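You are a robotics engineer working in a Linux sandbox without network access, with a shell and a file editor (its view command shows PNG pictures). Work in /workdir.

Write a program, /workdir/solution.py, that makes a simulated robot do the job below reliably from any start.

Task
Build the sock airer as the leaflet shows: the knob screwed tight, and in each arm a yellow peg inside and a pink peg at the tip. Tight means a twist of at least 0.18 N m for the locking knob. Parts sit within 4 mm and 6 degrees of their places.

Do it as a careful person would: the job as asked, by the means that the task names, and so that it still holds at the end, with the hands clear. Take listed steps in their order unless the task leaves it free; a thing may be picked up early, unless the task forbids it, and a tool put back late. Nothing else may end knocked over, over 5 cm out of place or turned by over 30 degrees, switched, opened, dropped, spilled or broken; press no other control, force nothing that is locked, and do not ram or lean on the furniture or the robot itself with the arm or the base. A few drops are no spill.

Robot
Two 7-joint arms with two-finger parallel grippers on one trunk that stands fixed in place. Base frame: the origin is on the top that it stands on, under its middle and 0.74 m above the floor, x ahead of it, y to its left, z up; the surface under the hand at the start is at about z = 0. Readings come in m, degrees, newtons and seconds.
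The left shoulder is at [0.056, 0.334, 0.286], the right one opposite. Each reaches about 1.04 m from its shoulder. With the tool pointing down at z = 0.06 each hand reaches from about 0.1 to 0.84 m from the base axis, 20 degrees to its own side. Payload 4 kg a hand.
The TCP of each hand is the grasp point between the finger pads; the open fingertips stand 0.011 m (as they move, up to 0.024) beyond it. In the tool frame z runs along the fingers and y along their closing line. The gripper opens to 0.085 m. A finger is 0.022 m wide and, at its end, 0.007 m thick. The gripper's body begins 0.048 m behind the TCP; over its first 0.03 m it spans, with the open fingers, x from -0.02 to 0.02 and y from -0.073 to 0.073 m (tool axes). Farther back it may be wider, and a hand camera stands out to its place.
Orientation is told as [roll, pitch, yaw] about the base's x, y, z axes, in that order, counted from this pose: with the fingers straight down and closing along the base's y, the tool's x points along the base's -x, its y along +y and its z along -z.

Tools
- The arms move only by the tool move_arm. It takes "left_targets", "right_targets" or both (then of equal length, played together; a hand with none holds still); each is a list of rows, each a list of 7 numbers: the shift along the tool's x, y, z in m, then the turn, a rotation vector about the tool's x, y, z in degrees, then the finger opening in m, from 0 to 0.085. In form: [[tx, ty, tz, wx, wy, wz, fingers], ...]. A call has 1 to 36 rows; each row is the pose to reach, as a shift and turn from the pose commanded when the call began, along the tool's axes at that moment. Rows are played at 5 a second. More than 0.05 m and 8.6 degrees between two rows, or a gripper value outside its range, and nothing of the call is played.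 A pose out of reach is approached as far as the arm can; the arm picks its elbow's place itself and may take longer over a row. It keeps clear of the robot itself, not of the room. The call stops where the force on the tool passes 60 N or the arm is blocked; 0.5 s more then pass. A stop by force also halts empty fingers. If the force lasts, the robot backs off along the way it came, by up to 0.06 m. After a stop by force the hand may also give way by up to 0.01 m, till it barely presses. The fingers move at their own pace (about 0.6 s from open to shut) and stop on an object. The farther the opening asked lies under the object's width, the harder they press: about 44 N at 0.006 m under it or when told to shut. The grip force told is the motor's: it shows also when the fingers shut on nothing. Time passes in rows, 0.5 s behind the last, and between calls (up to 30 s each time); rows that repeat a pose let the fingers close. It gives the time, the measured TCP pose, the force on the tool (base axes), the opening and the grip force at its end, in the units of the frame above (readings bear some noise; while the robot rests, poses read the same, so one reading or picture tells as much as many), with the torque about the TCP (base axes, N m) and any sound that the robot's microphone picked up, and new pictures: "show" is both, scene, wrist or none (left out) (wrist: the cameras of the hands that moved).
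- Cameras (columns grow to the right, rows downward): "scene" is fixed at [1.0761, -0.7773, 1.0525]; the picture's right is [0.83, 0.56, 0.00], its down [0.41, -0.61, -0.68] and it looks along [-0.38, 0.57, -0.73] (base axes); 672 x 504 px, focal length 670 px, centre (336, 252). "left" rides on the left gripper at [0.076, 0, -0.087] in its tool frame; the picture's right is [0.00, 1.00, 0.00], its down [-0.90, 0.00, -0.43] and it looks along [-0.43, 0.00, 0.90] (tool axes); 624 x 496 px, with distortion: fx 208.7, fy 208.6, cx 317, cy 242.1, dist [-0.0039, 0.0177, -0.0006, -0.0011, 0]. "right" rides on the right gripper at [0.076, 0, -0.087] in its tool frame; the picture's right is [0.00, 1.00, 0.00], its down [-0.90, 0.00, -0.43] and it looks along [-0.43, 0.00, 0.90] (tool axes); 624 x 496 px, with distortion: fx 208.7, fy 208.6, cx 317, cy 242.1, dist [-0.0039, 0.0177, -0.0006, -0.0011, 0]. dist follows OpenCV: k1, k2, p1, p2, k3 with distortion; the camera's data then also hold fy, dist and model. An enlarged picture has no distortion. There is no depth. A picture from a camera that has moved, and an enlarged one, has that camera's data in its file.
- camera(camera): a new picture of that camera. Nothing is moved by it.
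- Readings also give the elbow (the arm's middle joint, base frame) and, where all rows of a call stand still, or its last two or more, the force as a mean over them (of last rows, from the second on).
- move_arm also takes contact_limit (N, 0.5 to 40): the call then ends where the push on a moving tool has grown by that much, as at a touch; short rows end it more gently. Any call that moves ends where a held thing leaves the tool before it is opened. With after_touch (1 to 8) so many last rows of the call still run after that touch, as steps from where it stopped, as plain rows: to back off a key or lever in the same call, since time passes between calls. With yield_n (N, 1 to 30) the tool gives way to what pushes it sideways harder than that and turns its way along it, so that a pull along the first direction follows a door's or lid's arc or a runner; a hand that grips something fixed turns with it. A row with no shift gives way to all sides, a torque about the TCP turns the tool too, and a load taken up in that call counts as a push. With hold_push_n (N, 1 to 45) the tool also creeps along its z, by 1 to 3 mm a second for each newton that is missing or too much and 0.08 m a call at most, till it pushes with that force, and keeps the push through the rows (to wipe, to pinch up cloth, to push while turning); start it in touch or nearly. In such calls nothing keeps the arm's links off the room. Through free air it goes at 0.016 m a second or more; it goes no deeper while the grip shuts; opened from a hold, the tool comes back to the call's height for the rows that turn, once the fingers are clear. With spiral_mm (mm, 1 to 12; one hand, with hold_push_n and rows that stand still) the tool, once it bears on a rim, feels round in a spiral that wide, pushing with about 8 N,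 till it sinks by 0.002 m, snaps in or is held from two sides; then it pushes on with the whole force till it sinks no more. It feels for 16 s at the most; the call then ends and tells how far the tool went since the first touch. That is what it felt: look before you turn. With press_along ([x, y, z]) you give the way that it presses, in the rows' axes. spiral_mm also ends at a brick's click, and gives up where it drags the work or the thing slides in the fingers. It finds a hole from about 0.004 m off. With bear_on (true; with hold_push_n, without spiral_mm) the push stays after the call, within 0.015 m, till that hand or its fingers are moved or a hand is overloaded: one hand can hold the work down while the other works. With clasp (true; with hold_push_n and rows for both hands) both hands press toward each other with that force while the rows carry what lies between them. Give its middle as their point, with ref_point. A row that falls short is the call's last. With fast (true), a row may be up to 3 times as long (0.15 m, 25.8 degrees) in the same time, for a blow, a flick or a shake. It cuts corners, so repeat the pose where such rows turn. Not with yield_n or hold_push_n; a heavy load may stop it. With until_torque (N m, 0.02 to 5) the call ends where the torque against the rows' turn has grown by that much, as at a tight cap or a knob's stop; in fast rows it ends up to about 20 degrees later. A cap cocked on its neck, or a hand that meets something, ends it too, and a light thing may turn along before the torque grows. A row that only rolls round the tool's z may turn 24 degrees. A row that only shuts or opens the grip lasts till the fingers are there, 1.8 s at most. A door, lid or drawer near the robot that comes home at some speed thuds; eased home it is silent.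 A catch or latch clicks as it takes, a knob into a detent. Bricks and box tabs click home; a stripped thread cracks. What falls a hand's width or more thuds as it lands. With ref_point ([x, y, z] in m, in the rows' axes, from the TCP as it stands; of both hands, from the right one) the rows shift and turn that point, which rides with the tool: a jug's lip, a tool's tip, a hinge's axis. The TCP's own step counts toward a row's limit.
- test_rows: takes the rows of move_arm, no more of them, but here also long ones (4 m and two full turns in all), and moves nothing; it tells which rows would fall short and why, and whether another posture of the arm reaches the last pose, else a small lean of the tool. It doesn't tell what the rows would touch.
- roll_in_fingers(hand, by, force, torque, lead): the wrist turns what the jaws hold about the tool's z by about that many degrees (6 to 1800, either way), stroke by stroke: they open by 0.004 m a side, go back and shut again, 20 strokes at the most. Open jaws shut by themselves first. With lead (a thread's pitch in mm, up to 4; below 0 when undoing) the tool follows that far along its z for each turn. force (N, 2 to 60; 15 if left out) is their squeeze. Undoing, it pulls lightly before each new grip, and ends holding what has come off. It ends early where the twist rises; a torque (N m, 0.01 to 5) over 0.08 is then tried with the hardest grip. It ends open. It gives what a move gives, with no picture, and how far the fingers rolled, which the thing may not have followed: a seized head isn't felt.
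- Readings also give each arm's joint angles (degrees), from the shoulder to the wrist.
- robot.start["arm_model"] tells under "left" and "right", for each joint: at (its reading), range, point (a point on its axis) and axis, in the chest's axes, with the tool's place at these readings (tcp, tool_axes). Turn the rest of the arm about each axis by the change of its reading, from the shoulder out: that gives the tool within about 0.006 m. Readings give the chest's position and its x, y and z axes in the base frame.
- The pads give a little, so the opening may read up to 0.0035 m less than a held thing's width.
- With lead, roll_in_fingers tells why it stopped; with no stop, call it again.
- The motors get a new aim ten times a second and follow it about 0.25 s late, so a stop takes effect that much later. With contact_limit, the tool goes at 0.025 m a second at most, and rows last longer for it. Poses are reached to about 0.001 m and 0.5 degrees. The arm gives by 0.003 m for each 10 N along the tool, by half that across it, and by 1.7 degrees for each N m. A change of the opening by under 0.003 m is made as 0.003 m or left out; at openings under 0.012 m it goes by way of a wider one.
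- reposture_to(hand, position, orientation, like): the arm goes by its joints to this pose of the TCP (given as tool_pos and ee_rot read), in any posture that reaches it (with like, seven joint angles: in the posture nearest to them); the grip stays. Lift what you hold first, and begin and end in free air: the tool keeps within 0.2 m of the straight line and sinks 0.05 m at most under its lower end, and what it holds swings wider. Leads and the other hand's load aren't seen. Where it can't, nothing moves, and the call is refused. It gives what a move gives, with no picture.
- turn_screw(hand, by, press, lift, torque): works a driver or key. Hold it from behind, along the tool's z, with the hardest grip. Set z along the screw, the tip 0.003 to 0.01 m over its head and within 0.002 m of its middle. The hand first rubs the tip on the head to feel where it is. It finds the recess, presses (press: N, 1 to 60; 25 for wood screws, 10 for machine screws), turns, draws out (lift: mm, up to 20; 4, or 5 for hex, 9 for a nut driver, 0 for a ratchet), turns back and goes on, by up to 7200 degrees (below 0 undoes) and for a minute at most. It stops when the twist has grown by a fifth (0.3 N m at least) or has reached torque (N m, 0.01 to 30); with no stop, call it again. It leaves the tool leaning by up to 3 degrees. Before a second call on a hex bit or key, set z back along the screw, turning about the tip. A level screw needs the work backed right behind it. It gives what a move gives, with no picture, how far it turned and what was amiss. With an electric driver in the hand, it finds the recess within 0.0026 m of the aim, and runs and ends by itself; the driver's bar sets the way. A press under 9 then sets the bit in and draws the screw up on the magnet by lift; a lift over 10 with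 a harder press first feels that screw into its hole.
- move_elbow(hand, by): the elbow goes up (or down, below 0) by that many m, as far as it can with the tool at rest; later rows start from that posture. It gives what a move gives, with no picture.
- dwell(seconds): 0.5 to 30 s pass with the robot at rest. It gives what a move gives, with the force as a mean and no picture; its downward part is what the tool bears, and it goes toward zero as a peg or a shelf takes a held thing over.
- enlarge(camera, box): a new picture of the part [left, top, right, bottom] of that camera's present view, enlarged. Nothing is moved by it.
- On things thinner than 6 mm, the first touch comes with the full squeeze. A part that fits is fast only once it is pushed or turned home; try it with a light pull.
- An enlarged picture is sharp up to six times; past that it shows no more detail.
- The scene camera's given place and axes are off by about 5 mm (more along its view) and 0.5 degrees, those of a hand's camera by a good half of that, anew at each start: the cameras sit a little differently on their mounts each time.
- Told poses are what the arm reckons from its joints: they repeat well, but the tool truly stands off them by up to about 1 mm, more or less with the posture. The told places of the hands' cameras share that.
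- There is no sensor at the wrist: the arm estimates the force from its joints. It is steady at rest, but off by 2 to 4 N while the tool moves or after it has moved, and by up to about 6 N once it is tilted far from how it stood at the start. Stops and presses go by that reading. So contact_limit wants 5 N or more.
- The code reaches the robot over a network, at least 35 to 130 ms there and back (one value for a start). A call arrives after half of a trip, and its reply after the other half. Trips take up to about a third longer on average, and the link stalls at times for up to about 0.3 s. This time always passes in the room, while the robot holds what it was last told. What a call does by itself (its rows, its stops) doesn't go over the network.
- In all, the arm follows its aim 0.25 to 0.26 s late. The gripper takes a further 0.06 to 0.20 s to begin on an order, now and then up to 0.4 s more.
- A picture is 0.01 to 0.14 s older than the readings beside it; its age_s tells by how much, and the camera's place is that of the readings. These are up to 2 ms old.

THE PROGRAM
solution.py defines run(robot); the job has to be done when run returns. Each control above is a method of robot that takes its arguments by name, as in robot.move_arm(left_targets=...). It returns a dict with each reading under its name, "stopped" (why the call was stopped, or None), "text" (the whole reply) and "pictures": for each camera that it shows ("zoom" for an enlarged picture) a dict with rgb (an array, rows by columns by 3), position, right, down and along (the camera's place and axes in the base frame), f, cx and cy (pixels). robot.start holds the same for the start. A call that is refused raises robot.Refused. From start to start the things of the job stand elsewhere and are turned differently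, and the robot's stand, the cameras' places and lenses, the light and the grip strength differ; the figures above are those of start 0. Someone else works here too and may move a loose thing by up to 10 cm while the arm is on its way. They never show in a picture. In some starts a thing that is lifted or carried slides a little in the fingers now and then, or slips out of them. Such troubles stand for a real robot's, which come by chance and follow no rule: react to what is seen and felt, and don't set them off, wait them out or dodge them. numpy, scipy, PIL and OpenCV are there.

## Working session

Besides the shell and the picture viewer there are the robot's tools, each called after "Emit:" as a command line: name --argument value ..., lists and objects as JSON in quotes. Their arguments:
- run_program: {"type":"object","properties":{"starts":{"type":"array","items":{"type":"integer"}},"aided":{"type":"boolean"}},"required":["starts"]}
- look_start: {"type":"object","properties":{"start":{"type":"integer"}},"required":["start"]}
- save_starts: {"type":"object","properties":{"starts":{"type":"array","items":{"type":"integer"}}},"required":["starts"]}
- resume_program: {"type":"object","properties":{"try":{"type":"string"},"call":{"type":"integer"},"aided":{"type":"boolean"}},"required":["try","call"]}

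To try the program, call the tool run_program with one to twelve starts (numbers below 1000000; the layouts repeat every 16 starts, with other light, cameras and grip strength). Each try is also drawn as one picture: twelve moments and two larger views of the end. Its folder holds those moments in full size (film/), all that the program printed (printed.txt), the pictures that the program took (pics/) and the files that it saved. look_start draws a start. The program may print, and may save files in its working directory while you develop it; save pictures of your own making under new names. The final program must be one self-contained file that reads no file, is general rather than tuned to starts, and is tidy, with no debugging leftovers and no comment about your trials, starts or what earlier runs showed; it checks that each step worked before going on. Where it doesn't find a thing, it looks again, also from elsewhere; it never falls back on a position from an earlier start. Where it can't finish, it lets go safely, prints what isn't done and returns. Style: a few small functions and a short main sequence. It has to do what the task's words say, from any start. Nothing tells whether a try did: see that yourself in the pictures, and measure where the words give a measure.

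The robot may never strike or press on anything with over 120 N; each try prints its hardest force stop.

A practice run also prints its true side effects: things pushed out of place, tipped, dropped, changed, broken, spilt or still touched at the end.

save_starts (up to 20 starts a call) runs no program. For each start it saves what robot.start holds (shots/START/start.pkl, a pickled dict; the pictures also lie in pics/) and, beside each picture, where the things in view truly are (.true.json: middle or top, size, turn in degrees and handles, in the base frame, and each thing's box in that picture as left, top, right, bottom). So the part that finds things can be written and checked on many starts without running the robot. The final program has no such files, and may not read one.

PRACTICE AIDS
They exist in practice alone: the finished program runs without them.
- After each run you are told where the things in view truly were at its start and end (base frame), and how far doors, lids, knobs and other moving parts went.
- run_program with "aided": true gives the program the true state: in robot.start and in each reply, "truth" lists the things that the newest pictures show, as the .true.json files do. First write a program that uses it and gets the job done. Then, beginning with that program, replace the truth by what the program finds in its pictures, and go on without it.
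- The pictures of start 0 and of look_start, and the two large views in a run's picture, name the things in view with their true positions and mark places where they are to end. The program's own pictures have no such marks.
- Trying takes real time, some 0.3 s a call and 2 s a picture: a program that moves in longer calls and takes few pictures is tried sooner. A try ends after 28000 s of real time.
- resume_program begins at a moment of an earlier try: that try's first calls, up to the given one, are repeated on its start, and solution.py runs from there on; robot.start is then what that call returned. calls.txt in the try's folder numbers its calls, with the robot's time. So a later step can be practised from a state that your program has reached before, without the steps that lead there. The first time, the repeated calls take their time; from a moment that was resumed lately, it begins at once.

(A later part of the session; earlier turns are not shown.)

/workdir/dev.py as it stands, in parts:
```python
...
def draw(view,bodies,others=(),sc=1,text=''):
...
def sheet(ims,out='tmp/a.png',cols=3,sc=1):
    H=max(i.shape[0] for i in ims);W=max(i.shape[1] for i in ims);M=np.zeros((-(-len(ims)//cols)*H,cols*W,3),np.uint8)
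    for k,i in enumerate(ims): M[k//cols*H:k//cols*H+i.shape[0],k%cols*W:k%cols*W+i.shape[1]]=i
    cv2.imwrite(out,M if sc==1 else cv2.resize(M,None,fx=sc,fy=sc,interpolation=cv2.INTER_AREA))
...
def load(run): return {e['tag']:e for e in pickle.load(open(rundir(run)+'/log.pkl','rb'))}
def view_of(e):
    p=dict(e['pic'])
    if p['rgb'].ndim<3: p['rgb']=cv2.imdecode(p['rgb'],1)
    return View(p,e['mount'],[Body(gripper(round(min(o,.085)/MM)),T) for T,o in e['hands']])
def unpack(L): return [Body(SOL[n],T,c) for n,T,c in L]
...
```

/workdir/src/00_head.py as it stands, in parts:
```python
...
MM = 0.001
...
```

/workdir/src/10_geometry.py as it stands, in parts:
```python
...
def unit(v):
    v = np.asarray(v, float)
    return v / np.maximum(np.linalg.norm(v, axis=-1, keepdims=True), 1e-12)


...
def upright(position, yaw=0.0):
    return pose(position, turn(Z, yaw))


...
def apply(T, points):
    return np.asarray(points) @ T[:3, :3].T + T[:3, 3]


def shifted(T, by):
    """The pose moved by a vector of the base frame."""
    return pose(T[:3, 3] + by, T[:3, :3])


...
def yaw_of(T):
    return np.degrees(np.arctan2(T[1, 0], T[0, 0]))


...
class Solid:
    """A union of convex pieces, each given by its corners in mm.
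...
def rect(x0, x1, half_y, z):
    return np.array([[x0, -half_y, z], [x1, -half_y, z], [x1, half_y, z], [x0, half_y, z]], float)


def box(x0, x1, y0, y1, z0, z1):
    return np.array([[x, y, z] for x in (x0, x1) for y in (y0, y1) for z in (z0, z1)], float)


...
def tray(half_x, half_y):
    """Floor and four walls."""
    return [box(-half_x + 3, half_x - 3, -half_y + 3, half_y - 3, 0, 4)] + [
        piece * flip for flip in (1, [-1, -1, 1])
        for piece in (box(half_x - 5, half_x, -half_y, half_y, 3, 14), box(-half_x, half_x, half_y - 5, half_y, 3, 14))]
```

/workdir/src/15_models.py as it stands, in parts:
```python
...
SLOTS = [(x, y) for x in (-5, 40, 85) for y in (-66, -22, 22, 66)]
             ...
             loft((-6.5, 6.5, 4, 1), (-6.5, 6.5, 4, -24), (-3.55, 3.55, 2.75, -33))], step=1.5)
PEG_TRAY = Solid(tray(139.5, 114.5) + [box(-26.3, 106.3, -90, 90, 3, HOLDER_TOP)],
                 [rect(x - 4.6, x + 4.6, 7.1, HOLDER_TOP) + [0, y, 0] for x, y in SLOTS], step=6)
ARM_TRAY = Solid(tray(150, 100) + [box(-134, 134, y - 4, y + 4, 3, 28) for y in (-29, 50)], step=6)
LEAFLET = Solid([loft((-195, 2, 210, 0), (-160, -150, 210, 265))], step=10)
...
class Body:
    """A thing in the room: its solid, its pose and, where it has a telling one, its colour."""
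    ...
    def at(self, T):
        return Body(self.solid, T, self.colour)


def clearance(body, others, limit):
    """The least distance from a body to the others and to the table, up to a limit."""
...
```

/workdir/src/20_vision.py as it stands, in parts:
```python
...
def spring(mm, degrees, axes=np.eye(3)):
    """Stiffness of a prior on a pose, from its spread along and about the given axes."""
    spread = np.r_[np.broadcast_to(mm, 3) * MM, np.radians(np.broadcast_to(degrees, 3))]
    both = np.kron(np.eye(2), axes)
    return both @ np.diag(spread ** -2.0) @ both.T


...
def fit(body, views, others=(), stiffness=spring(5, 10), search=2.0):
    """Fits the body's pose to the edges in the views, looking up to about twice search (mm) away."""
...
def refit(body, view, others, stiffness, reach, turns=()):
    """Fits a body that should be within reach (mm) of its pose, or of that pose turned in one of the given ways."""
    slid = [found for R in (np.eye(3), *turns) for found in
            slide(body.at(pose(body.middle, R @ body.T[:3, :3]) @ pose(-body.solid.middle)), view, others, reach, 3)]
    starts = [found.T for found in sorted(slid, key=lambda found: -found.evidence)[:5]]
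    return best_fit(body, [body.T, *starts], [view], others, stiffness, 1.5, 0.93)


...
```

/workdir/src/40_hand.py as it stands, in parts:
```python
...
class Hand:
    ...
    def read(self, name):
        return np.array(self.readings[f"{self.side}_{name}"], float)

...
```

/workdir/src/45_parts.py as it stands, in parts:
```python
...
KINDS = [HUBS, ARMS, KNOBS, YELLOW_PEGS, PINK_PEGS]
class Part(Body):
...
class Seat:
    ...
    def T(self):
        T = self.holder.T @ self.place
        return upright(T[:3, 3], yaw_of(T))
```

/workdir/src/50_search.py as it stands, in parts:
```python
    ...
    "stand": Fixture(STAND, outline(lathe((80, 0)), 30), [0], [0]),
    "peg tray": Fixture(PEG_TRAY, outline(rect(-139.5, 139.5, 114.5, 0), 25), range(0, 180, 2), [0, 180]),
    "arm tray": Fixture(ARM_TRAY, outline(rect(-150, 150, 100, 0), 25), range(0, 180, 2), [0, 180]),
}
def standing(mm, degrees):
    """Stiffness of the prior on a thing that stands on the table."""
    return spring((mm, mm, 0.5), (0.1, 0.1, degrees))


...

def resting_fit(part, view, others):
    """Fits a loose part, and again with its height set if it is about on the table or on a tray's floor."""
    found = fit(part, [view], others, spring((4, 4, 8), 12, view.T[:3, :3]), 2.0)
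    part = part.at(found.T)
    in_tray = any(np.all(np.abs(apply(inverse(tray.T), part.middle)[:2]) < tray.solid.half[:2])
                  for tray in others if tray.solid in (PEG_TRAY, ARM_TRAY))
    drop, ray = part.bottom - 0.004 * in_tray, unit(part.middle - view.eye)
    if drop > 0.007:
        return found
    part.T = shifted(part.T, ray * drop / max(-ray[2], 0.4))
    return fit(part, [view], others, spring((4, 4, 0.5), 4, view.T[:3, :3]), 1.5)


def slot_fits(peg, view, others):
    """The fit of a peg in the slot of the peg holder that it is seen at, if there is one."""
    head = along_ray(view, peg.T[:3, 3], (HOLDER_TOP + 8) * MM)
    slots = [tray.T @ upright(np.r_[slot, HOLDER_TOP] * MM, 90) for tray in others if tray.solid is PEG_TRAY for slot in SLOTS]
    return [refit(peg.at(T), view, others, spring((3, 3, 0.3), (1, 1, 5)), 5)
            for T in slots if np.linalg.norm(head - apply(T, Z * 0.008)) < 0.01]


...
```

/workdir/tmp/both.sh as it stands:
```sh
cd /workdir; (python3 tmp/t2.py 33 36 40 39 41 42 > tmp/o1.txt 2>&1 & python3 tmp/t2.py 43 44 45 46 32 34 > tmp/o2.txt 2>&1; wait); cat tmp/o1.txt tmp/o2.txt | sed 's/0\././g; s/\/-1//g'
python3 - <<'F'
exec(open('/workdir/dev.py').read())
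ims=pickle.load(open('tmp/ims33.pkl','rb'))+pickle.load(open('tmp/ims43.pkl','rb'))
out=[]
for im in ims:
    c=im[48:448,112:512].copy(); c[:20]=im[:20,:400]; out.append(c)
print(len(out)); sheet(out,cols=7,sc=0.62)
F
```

View /workdir/tmp/a.png

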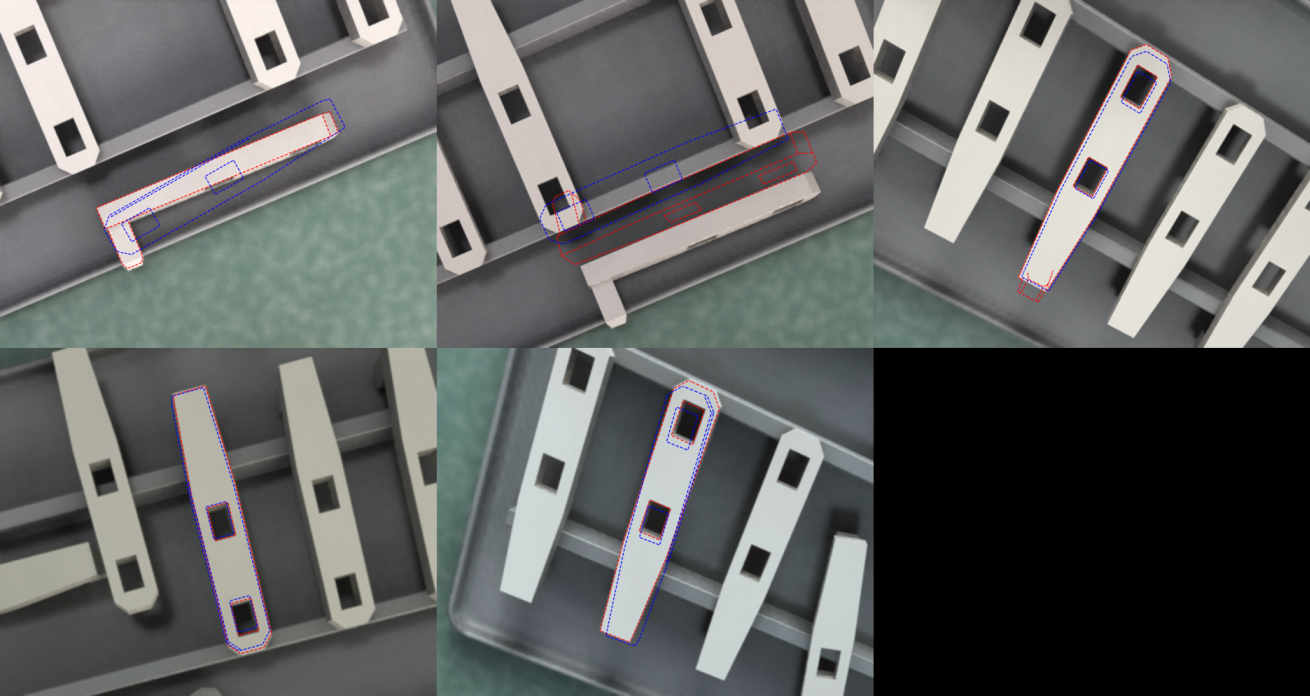

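```bash
cd /workdir && cat > tmp/t6.py <<'E'
exec(open('/workdir/dev.py').read())
ims=[]
for s,j in((39,0),(33,0),(41,0),(36,0),(32,1),(39,1)):
    E=list(load(f'012_start{s}').values()); w=[i for i,e in enumerate(E) if e['why'].startswith('explore') and e['point'] is None][j]
    sc=pickle.load(open(f'tmp/scene{s%16}.pkl','rb')); fixed=unpack(sc['fixed']); v=view_of(E[w+1])
    t=[b for b in fixed if b.solid is (ARM_TRAY,PEG_TRAY)[j]]; print(s,t[0].T[:3,3]*1e3,yaw_of(t[0].T))
    ims.append(draw(v,t,(),1))
sheet(ims,cols=3,sc=0.95)
E
python3 tmp/t6.py
```

```text
39 [ 664.84 -200.33   -0.95] 53.5004415068233
33 [ 470.85 -327.66    0.37] -0.14857299624377798
41 [ 652.91 -208.9    -3.62] 48.32602347622653
36 [ 472.9  -361.68   -4.34] 4.139363857022354
32 [531.73 246.74  -1.95] 0.2731331069804501
39 [236.95 232.14   0.42] 45.17594065899814
```

View /workdir/tmp/a.png

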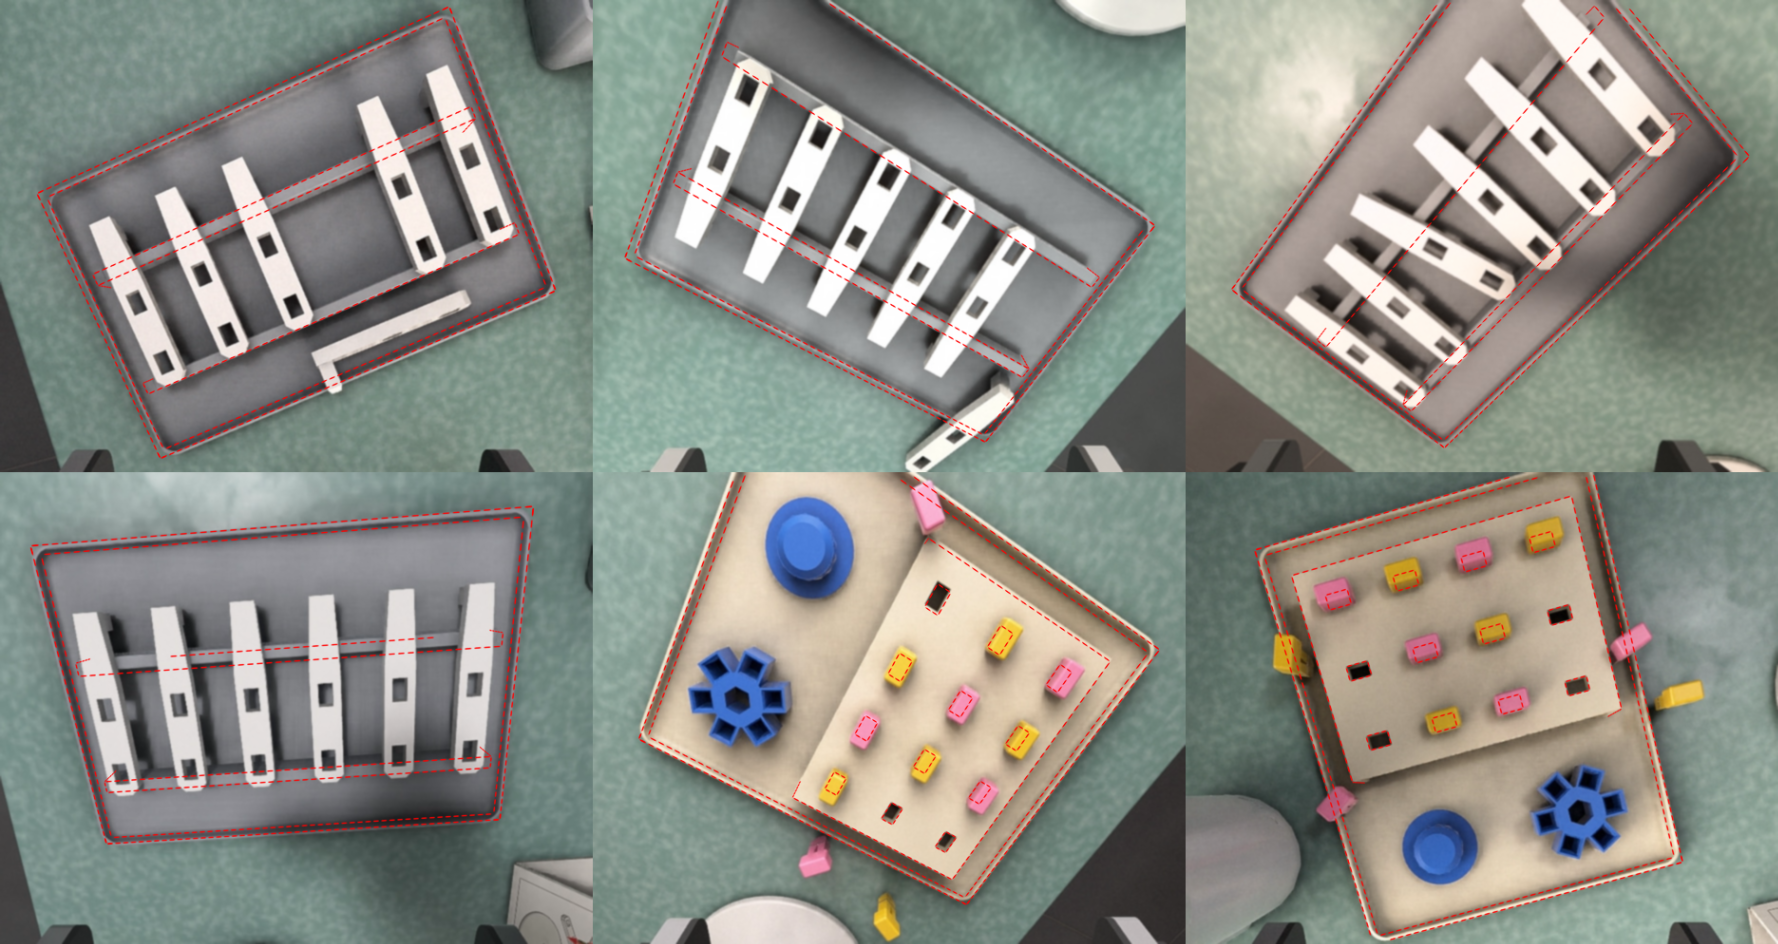

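```bash
cd /workdir && python3 - <<'E'
p='src/20_vision.py'; s=open(p).read()
s=s.replace('''    starts = [found.T for found in sorted(slid, key=lambda found: -found.evidence)[:5]]
''','''    ray, starts = unit(body.middle - view.eye), []
    give = stiffness[:3, :3] @ ray / (ray @ stiffness[:3, :3] @ ray)
    for found in sorted(slid, key=lambda found: -found.evidence)[:5]:
        starts.append(shifted(found.T, -ray * (give @ (apply(found.T, body.solid.middle) - body.middle))))
''')
open(p,'w').write(s)
p='src/50_search.py'; s=open(p).read()
a=s.index('def resting_fit'); b=s.index('def slot_fits')
s=s[:a]+'''def resting_fit(part, view, others):
    """Fits a loose part, and again at the distance from the camera at which it rests on what lies beneath."""
    part = part.at(fit(part, [view], others, spring((4, 4, 8), 12, view.T[:3, :3]), 2.0).T)
    ray = unit(part.middle - view.eye) * MM
    depth = min(range(-9, 10), key=lambda d: abs(clearance(part.at(shifted(part.T, d * ray)), others, 0.01)) / MM + 0.3 * abs(d))
    return fit(part.at(shifted(part.T, depth * ray)), [view], others, spring((4, 4, 1), 6, view.T[:3, :3]), 1.5)


'''+s[b:]
open(p,'w').write(s)
E
cat > tmp/t7.py <<'E'
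exec(open('/workdir/dev.py').read())
j=int(sys.argv[1]); D=[]
for s in (33,36,40,39,41,42,43,44,45,46,32,34):
    E=list(load(f'012_start{s}').values()); w=[i for i,e in enumerate(E) if e['why'].startswith('explore') and e['point'] is None][j]
    sc=pickle.load(open(f'tmp/scene{s%16}.pkl','rb')); t=[b for b in unpack(E[w]['things']) if b.solid is (ARM_TRAY,PEG_TRAY)[j]][0]
    D.append([view_of(E[w+1]),upright(t.T[:3,3]*[1,1,0],yaw_of(t.T)),[Part(KINDS[k],T) for k,T in sc['loose']]])
def mk(p):
    hx,hy,th,h,z0=p[:5]
    walls=[box(-hx+3,hx-3,-hy+3,hy-3,0,4)]+[q*f for f in(1,[-1,-1,1]) for q in(box(hx-th,hx,-hy,hy,z0,h),box(-hx,hx,hy-th,hy,z0,h))]
    if j==0: return Solid(walls+[box(-p[5],p[5],y-p[8],y+p[8],3,28) for y in p[6:8]],step=6)
    return Solid(walls+[box(p[5],p[6],-p[7],p[7],3,38)],[rect(x-4.6,x+4.6,7.1,38)+[p[8],y,0] for x,y in SLOTS],step=6)
def ev(p,big=False):
    S=mk(p); r=[]
    for d in D:
        f=refit(Body(S,d[1]),d[0],d[2],standing(5,2),8) if big else fit(Body(S,d[1]),[d[0]],d[2],standing(5,2),1.0)
        if big: d[1]=upright(f.T[:3,3]*[1,1,0],yaw_of(f.T))
        r.append(f.score)
    return np.mean(r)
p=np.array([[150,100,5,14,3,134,-29,50,4],[139.5,114.5,5,14,3,-26.3,106.3,90,0]][j],float); 
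for st in (2,1,1,.5):
    ev(p,True); best=ev(p)
    for k in range(len(p)):
        for sg in(1,-1):
            while True:
                q=p.copy(); q[k]+=sg*st
                if q[2]<1 or q[4]<0 or q[4]>q[3]-1: break
                e=ev(q)
                if e>best+.001: best,p=e,q
                else: break
    print(p,round(best,3),flush=True)
S=mk(p); sheet([draw(d[0],[Body(S,d[1])],d[2],2)[::1,::1] for d in D[3:5]],f'tmp/b{j}.png',cols=2,sc=0.75)
E
(timeout 500 python3 tmp/t7.py 0 > tmp/o1.txt 2>&1 & timeout 500 python3 tmp/t7.py 1 > tmp/o2.txt 2>&1; wait); cat tmp/o1.txt tmp/o2.txt
```

```text
[150. 100.   5.  12.   3. 126. -29.  50.   4.] 0.642
[150. 100.   5.  12.   3. 126. -30.  50.   4.] 0.668
[150. 100.   5.  12.   3. 125. -30.  50.   4.] 0.673
[150. 100.   5.  12.   3. 125. -30.  50.   4.] 0.672
[137.5 112.5   5.   12.    3.  -26.3 106.3  90.    0. ] 0.762
[137.5 112.5   4.   12.    3.  -26.3 106.3  90.    0. ] 0.778
[137.5 112.5   4.   12.    3.  -26.3 106.3  90.    0. ] 0.779
[137.5 112.5   4.5  12.5   3.  -25.8 105.8  90.    0. ] 0.796
```

View /workdir/tmp/b0.png

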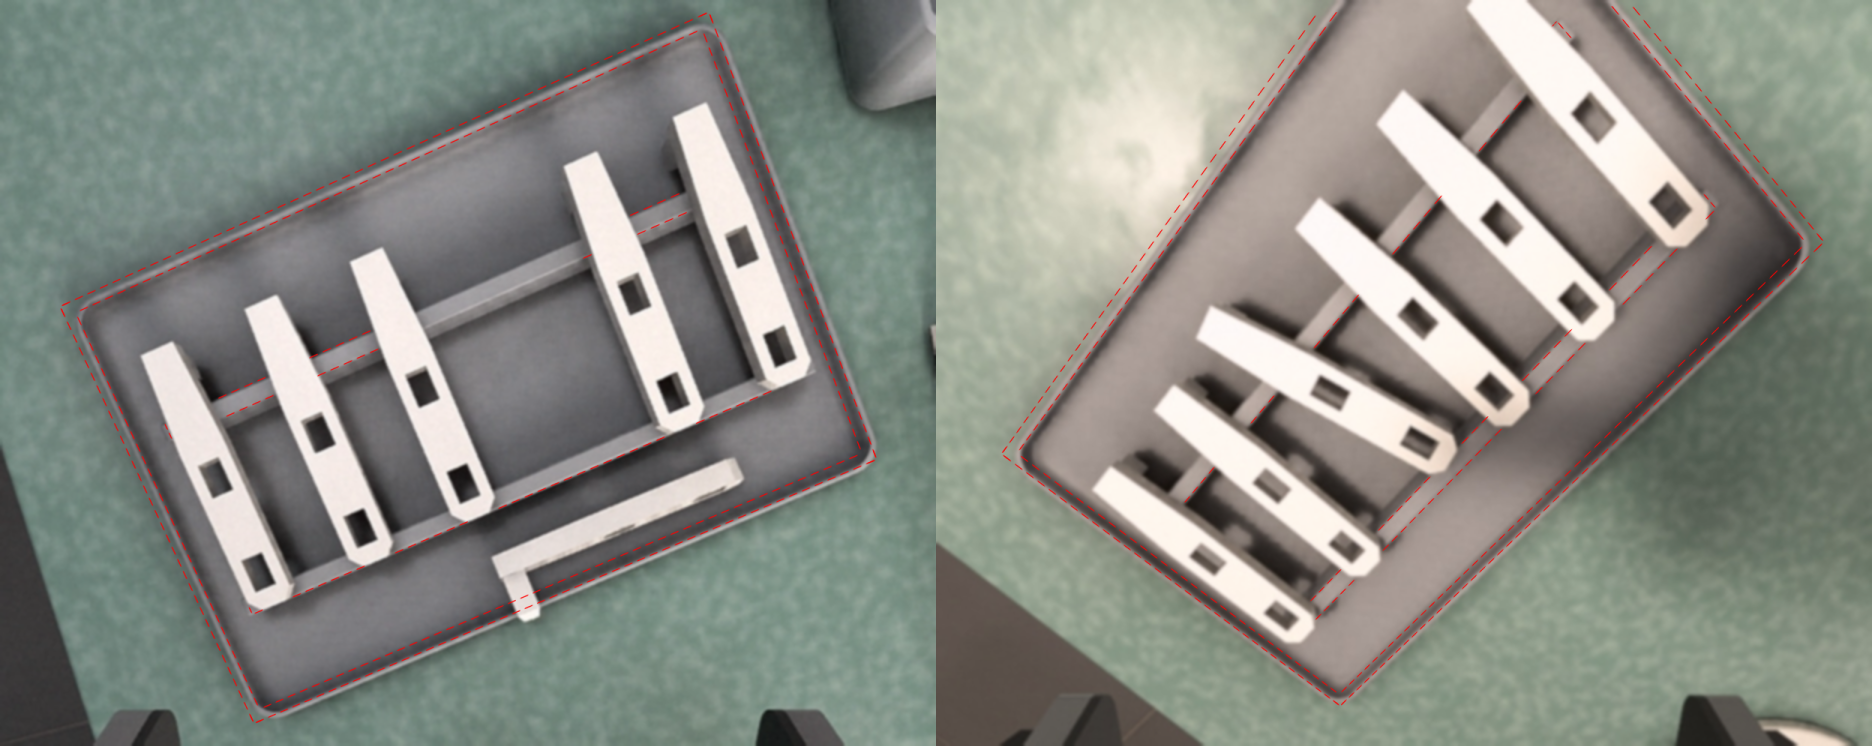

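```bash
cd /workdir && sed -i 's/\[150,100,5,14,3,134,-29,50,4\]/[147.5,97.5,4,12.5,3,125,-29,50,4]/; s/for st in (2,1,1,.5)/for st in (1,1,.5)/' tmp/t7.py && timeout 500 python3 tmp/t7.py 0
```

```text
[147.5  97.5   6.   13.5   3.  123.  -30.   50.    4. ] 0.683
[147.5  97.5   6.   13.5   3.  123.  -30.   50.    4. ] 0.699
[147.5  97.5   6.   13.5   3.  123.  -30.   50.    4. ] 0.699
```

```bash
cd /workdir && python3 - <<'E'
p='src/15_models.py'; s=open(p).read()
s=s.replace("tray(139.5, 114.5) + [box(-26.3, 106.3,","tray(137.5, 112.5) + [box(-26, 106,").replace("tray(150, 100) + [box(-134, 134, y - 4, y + 4, 3, 28) for y in (-29, 50)]","tray(147.5, 97.5) + [box(-123, 123, y - 4, y + 4, 3, 28) for y in (-30, 50)]").replace("half_y, 3, 14)","half_y, 3, 13)")
open(p,'w').write(s)
p='src/50_search.py'; s=open(p).read()
s=s.replace("rect(-139.5, 139.5, 114.5, 0)","rect(-138.5, 138.5, 113.5, 0)").replace("rect(-150, 150, 100, 0)","rect(-148.5, 148.5, 98.5, 0)")
open(p,'w').write(s)
E
cat exp/p1.py | cut -c1-220; cat exp/p3.py | cut -c1-220;  cat exp/p4.py | cut -c1-220; bash tmp/both.sh | sed 's/ T[^h]*h/ h/2; s/y.*p\([^ ]*\) /.. /'
```

```text
def run(robot):
    try: main(robot)
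    finally: save()
def main(robot):
    L,R=hands(robot)
    stand=Body(STAND,upright([.504,-.125,0],137))
    go(L,tool([.4,.4,.3],0))
    def cal(h,yaws):
        V=[]
        for yaw in yaws:
            go(h,aim([*stand.T[:2,3],.125],.19,yaw),z=.24); V.append(snap(h,f'cal{h.side}{yaw}',[*stand.T[:2,3],.125],.05))
        h.mount,T=calibrate(stand,V,spring((10,10,.5),(.1,.1,10))); print('mount',show6(difference(h.mount,np.eye(4))),T[:3,3]*1e3,yaw_of(T),h.readings['time']); stand.T=T
    cal(R,(0,-120,-240))
    go(R,tool([.4,-.45,.3],-150))
    cal(L,(0,-120,-240))
    hub=Body(HUB,upright([.452,.119,.004],-126),'blue')
    G=tool([0,0,.026],90)   # tool in hub frame, closing across sockets
    go(L,shifted(hub.T@G@pose(R=turn(Z,120)),Z*.07))
    v=snap(L,'hub',hub.middle,.05); f=fit(hub,[v],(),spring((5,5,1),(.5,.5,10))); rep('hub',f); hub.T=f.T; keep(hub)
    G=G@pose(R=turn(Z,120))
    L.trim(shifted(hub.T@G,Z*.03)); L.line(hub.T@G,contact_limit=8); L.trim(hub.T@G); st(L,'at hub')
    L.fingers(0); st(L,'shut'); H=inverse(L.T)@hub.T
    L.line(shifted(L.T,Z*.08)); st(L,'lifted')
    v=snap(L,'hubheld',(L.T@H)[:3,3]+[0,0,.013],.045); f=fit(hub.at(L.T@H),[v],(),spring(3,5)); rep('held',f); keep(hub.at(f.T)); print(show6(difference(inverse(L.T)@f.T,H))); H=inverse(L.T)@f.T
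    opts=[stand.T@upright([0,0,COLLAR_TOP*MM],60*k) for k in range(6)]
    k=int(np.argmin([gap(o@inverse(H),L.T)[1] for o in opts])); seat=opts[k]
    over=shifted(seat@inverse(H),Z*.058)
    go(L,shifted(over,-.045*over[:3,0]),z=.23)
    v=snap(L,'hubover',[*stand.T[:2,3],.15],.06)
    f=fit(hub.at(L.T@H),[v],[stand],spring(2,3)); rep('held',f); keep(hub.at(f.T)); print(show6(difference(inverse(L.T)@f.T,H))); H=inverse(L.T)@f.T
    f=fit(stand,[v],[hub.at(f.T)],spring((2,2,.5),(.1,.1,2)),1.); rep('stand',f); stand.T=f.T; keep(stand)
    seat=stand.T@upright([0,0,COLLAR_TOP*MM],60*k); over=shifted(seat@inverse(H),Z*.058)
    L.line(over); L.trim(over); st(L,'over'); snap(L,'hubover2',[*stand.T[:2,3],.15],.06); keep(stand,hub.at(L.T@H))
    descend(L,-Z,(10,25,31,33,35,38,45,54,57,58,59,60,61),'hub')
    snap(L,'hubin',[*stand.T[:2,3],.13],.06); keep(stand,hub.at(L.T@H))
    L.fingers(OPEN); st(L,'open'); L.line(shifted(L.T,Z*.06))
    v=snap(L,'hubdone',[*stand.T[:2,3],.125],.05); f=fit(hub.at(seat),[v],[stand],spring(2,3),1.); rep('hub',f); hub.T=f.T; keep(hub); print(show6(difference(f.T,seat)))
    go(L,tool([.4,.4,.3],-240))
    arms=[Body(ARM,upright([x,y,0],99)@pose([-.0504,0,.028])) for x,y in((.636,-.363),(.591,-.37),(.546,-.377),(.455,-.392))]
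    placed=[]
    for n,arm in enumerate(arms):
        G=tool([.045,0,.016],0)
        go(R,shifted(arm.T@G,Z*.07),.04)
        v=snap(R,f'arm{n}',arm.middle,.06); f=fit(arm,[v],(),spring((5,5,1),(1,1,5))); rep('arm',f); arm.T=f.T; keep(arm)
        R.trim(shifted(arm.T@G,Z*.03)); R.line(arm.T@G,contact_limit=8); R.trim(arm.T@G); st(R,'at arm')
        R.fingers(0); st(R,'shut'); H=inverse(R.T)@arm.T
        R.line(shifted(R.T,Z*.08)); st(R,'lifted')
        seats=sorted(range(6),key=lambda k:-abs((yaw_of(hub.T)+60*k-25+180)%360-180))
        def seat_of(k): return hub.T@upright([0,0,0],60*k)@pose([SOCKET_RADIUS*MM,0,HUB_HEIGHT*MM])
        k=seats[n]; over=shifted(seat_of(k)@inverse(H),Z*.034)
        go(R,over,z=.23)
        v=snap(R,f'armover{n}',(R.T@H)[:3,3]+[0,0,-.015],.055)
        f=fit(arm.at(R.T@H),[v],[stand,hub],spring(2,3)); rep('held',f); keep(arm.at(f.T)); print(show6(difference(inverse(R.T)@f.T,H))); H=inverse(R.T)@f.T
        f=fit(hub,[v],[arm.at(f.T),stand,*placed],spring((2,2,1),(.3,.3,2)),1.); rep('hub',f); hub.T=f.T; keep(hub)
        over=shifted(seat_of(k)@inverse(H),Z*.026)
        R.line(over); R.trim(over); st(R,'over')
        descend(R,-Z,(4,6,8,11,16,22,25,26,27,28,29) if n<2 else (29,),'arm')
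        R.fingers(.035); st(R,'open'); R.line(shifted(R.T,Z*.06))
        v=snap(R,f'armdone{n}',apply(seat_of(k),[.03,0,0]),.06); f=fit(arm.at(seat_of(k)),[v],[stand,hub,*placed],spring(2,3),1.); rep('arm',f); arm.T=f.T; keep(arm); print(show6(difference(f.T,seat_of(k)))); placed.appe
    go(R,tool([.4,-.45,.3],-150))
    pickle.dump(dict(L=L.mount,R=R.mount,stand=stand.T,hub=hub.T,arms=[a.T for a in placed]),open('state.pkl','wb'))
def run(robot):
    try: main(robot)
    finally: save()
def main(robot):
    L,R=hands(robot); L.mount,R.mount=S['L'],S['R']
    stand=Body(STAND,S['stand']); hub=Body(HUB,S['hub'],'blue'); placed=[Body(ARM,T) for T in S['arms']]
    H=S['H']; knob=Body(KNOB,L.T@H,'blue')
    T0=L.T
    for d in (1,2,3,4,5):
        L.line(shifted(T0,-Z*d*MM)); st(L,f'push {d}')
        if L.read('wrist_force')[2]>5: break
    print(L.read('joint angles'))
    for k in range(4):
        t=time.time()
        r=L.call('roll_in_fingers',hand='left',by=1800,lead=1.25,torque=0.3,force=15); st(L,'roll'); print(r['text'][:600]); print({k:v for k,v in r.items() if k not in('text','pictures') and not k.startswith(('left','ri
        v=snap(L,f'knob{k}',[*stand.T[:2,3],.15],.06)
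        f=fit(knob.at(upright([*stand.T[:2,3],(L.T@H)[2,3]])),[v],[stand],spring(2,(3,3,.1)),2); rep('knob',f); keep(knob.at(f.T))
        if f.T[2,3]<.142: break
    pickle.dump(dict(L=L.mount,R=R.mount,stand=stand.T,hub=hub.T,arms=[a.T for a in placed],H=H),open('state.pkl','wb'))
def run(robot):
    try: main(robot)
    finally: save()
def main(robot):
    L,R=hands(robot); L.mount,R.mount=S['L'],S['R']
    stand=Body(STAND,S['stand']); hub=Body(HUB,stand.T@upright([0,0,COLLAR_TOP*MM],120),'blue')
    knob=Body(KNOB,upright([*stand.T[:2,3],.1408]),'blue'); TK=L.T
    L.line(shifted(L.T,Z*.06))
    def seat_of(k): return hub.T@upright([0,0,0],60*k)@pose([SOCKET_RADIUS*MM,0,HUB_HEIGHT*MM])
    arms={round(yaw_of(seat_of(k))/60):Body(ARM,seat_of(k)) for k in range(6)}; print({k:yaw_of(a.T) for k,a in arms.items()})
    done=[]
    for n,(p,col,a,hole,gy) in enumerate((((.615,.129),'yellow',1,INNER_HOLE,0),((.615,.173),'pink',1,OUTER_HOLE,0),((.615,.217),'yellow',2,INNER_HOLE,90),((.57,.129),'pink',2,OUTER_HOLE,90))):
        peg=Body(PEG,upright([*p,.038],90),col); G=tool([0,0,.026],gy)
        go(L,shifted(peg.T@G,Z*.06),.03 if gy==0 else .04)
        v=snap(L,f'peg{n}',peg.middle,.035); f=fit(peg,[v],(),spring((5,5,1),(1,1,5))); rep('peg',f); peg.T=f.T; keep(peg)
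        L.line(peg.T@G); L.trim(peg.T@G); st(L,'at peg')
        L.fingers(0); st(L,'shut'); H=inverse(L.T)@peg.T
        L.line(shifted(L.T,Z*.01),step=.003); st(L,'pull')
        L.line(shifted(L.T,Z*.06)); st(L,'lifted')
        arm=arms[a]; seat=lambda: arm.T@pose([hole*MM,0,BAR_HEIGHT*MM])
        over=shifted(seat()@inverse(H),Z*.042)
        go(L,over,z=.25); print(L.read('joint angles'))
        v=snap(L,f'pegover{n}',(L.T@H)[:3,3]+[0,0,-.02],.05)
        f=fit(peg.at(L.T@H),[v],[arm],spring(2,3)); rep('held',f); keep(peg.at(f.T)); print(show6(difference(inverse(L.T)@f.T,H))); H=inverse(L.T)@f.T
        f=fit(arm,[v],[peg.at(f.T),knob,hub,*done],spring((2,2,.7),(.5,.5,1)),2.); rep('arm',f); print(show6(difference(f.T,arm.T))); arm.T=f.T; keep(arm)
        over=shifted(seat()@inverse(H),Z*.035)
        L.line(over); L.trim(over); st(L,'over')
        descend(L,-Z,(4,8,12,16,22,28,32,34,35,36,37) if n<2 else (16,),'peg')
        L.fingers(.03 if gy==0 else .04); st(L,'open'); L.line(shifted(L.T,Z*.05))
        v=snap(L,f'pegdone{n}',seat()[:3,3],.04); f=fit(peg.at(seat()),[v],[arm,knob,hub,*done],spring(2,3),2.); rep('peg',f); peg.T=f.T; keep(peg); print(show6(difference(f.T,seat()))); done.append(peg)
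    TK=tool([*stand.T[:2,3],.176],-120)
    go(L,shifted(TK,Z*.04),.05); L.line(TK); L.trim(TK); st(L,'knob'); L.fingers(0); st(L,'shut'); T0=L.T
    for a in (3,6,9,12,15,20,25,30,40,50):
        L.line(T0@pose(R=turn(Z,a))); st(L,f'turn {a} {yaw_of(L.T)-yaw_of(T0):.1f}')
    L.fingers(.05); st(L,'open')
33 [0, 0, 0, 0, 0] T.59/5 a.95/2 a.98/1 a.97/1 a.99/1 a.98/1 a.87 T.71/1 h!.12 h.84/1 l.82 .. 19s
36 [0, 0, 0, 0, 0] T.62/6 a.86/0 a.99/2 a.95 a.99/0 a.95/1 a.94/1 T.73/1 h!.10 h.84/3 l.81 .. 21s
40 [0, 0, 0, 0, 0] T.57/2 a.94/3 a.97/3 a.89/3 a.87/2 a.93 a.93/3 T.69/1 h!.11 h.79/0 l.77 .. 18s
39 [0, 0, 0, 0, 0] T.62/3 a.99/2 a.91/1 a.94/3 a.96/2 a.97 a.62 T.73/5 h.78/3 l!.11 l.83 .. 17s
41 [0, 0, 0, 0, 0] T.55/9 a.98 a.92 a.99 a.94 a.95 a.84 T.59/1 h!.10 h.91 l.76 .. 17s
42 [0, 0, 0, 0, 0] T.62/2 a.93/1 a.97/2 a.93 a.95/2 a.93/1 a.98/1 T.67/2 h.78/3 l!.04 l.78 .. 17s
43 [0, 0, 0, 0, 0] T.60/3 a.84/4 a.91/1 a.96/3 a.90 a.95/2 a.97/1 T.65/1 h!.04 h.75/1 l.80 .. 20s
44 [0, 0, 0, 0, 0] T.62/3 a.99/2 a.93/1 a.96/2 a.96/2 a.92/2 a.95 T.70/1 h.76/1 l!.00 l.69 .. 19s
45 [0, 0, 0, 0, 0] T.59/4 a.97/1 a.97/1 a.83 a.93/2 a.83/3 a.92/2 T.66/3 h!.09 h.82/2 l.72 .. 18s
46 [0, 0, 0, 0, 0] T.51/1 a.91/2 a.97/2 a.93/2 a.84/2 a.89/2 a.84 T.74/1 h!.12 h.89/2 l.69 .. 17s
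32 [0, 0, 0, 0, 0] T.60/3 a.97/2 a.99/3 a.99/1 a.94/2 a.96/3 a.93 T.52/2 h.81/4 l!.01 l.80 .. 17s
34 [0, 0, 0, 0, 0] T.59/2 a.96/2 a.94/2 a.88 a.98/2 a.99/1 a.95/1 T.77/2 h!.08 h.75/1 l.74 .. 18s
1
```

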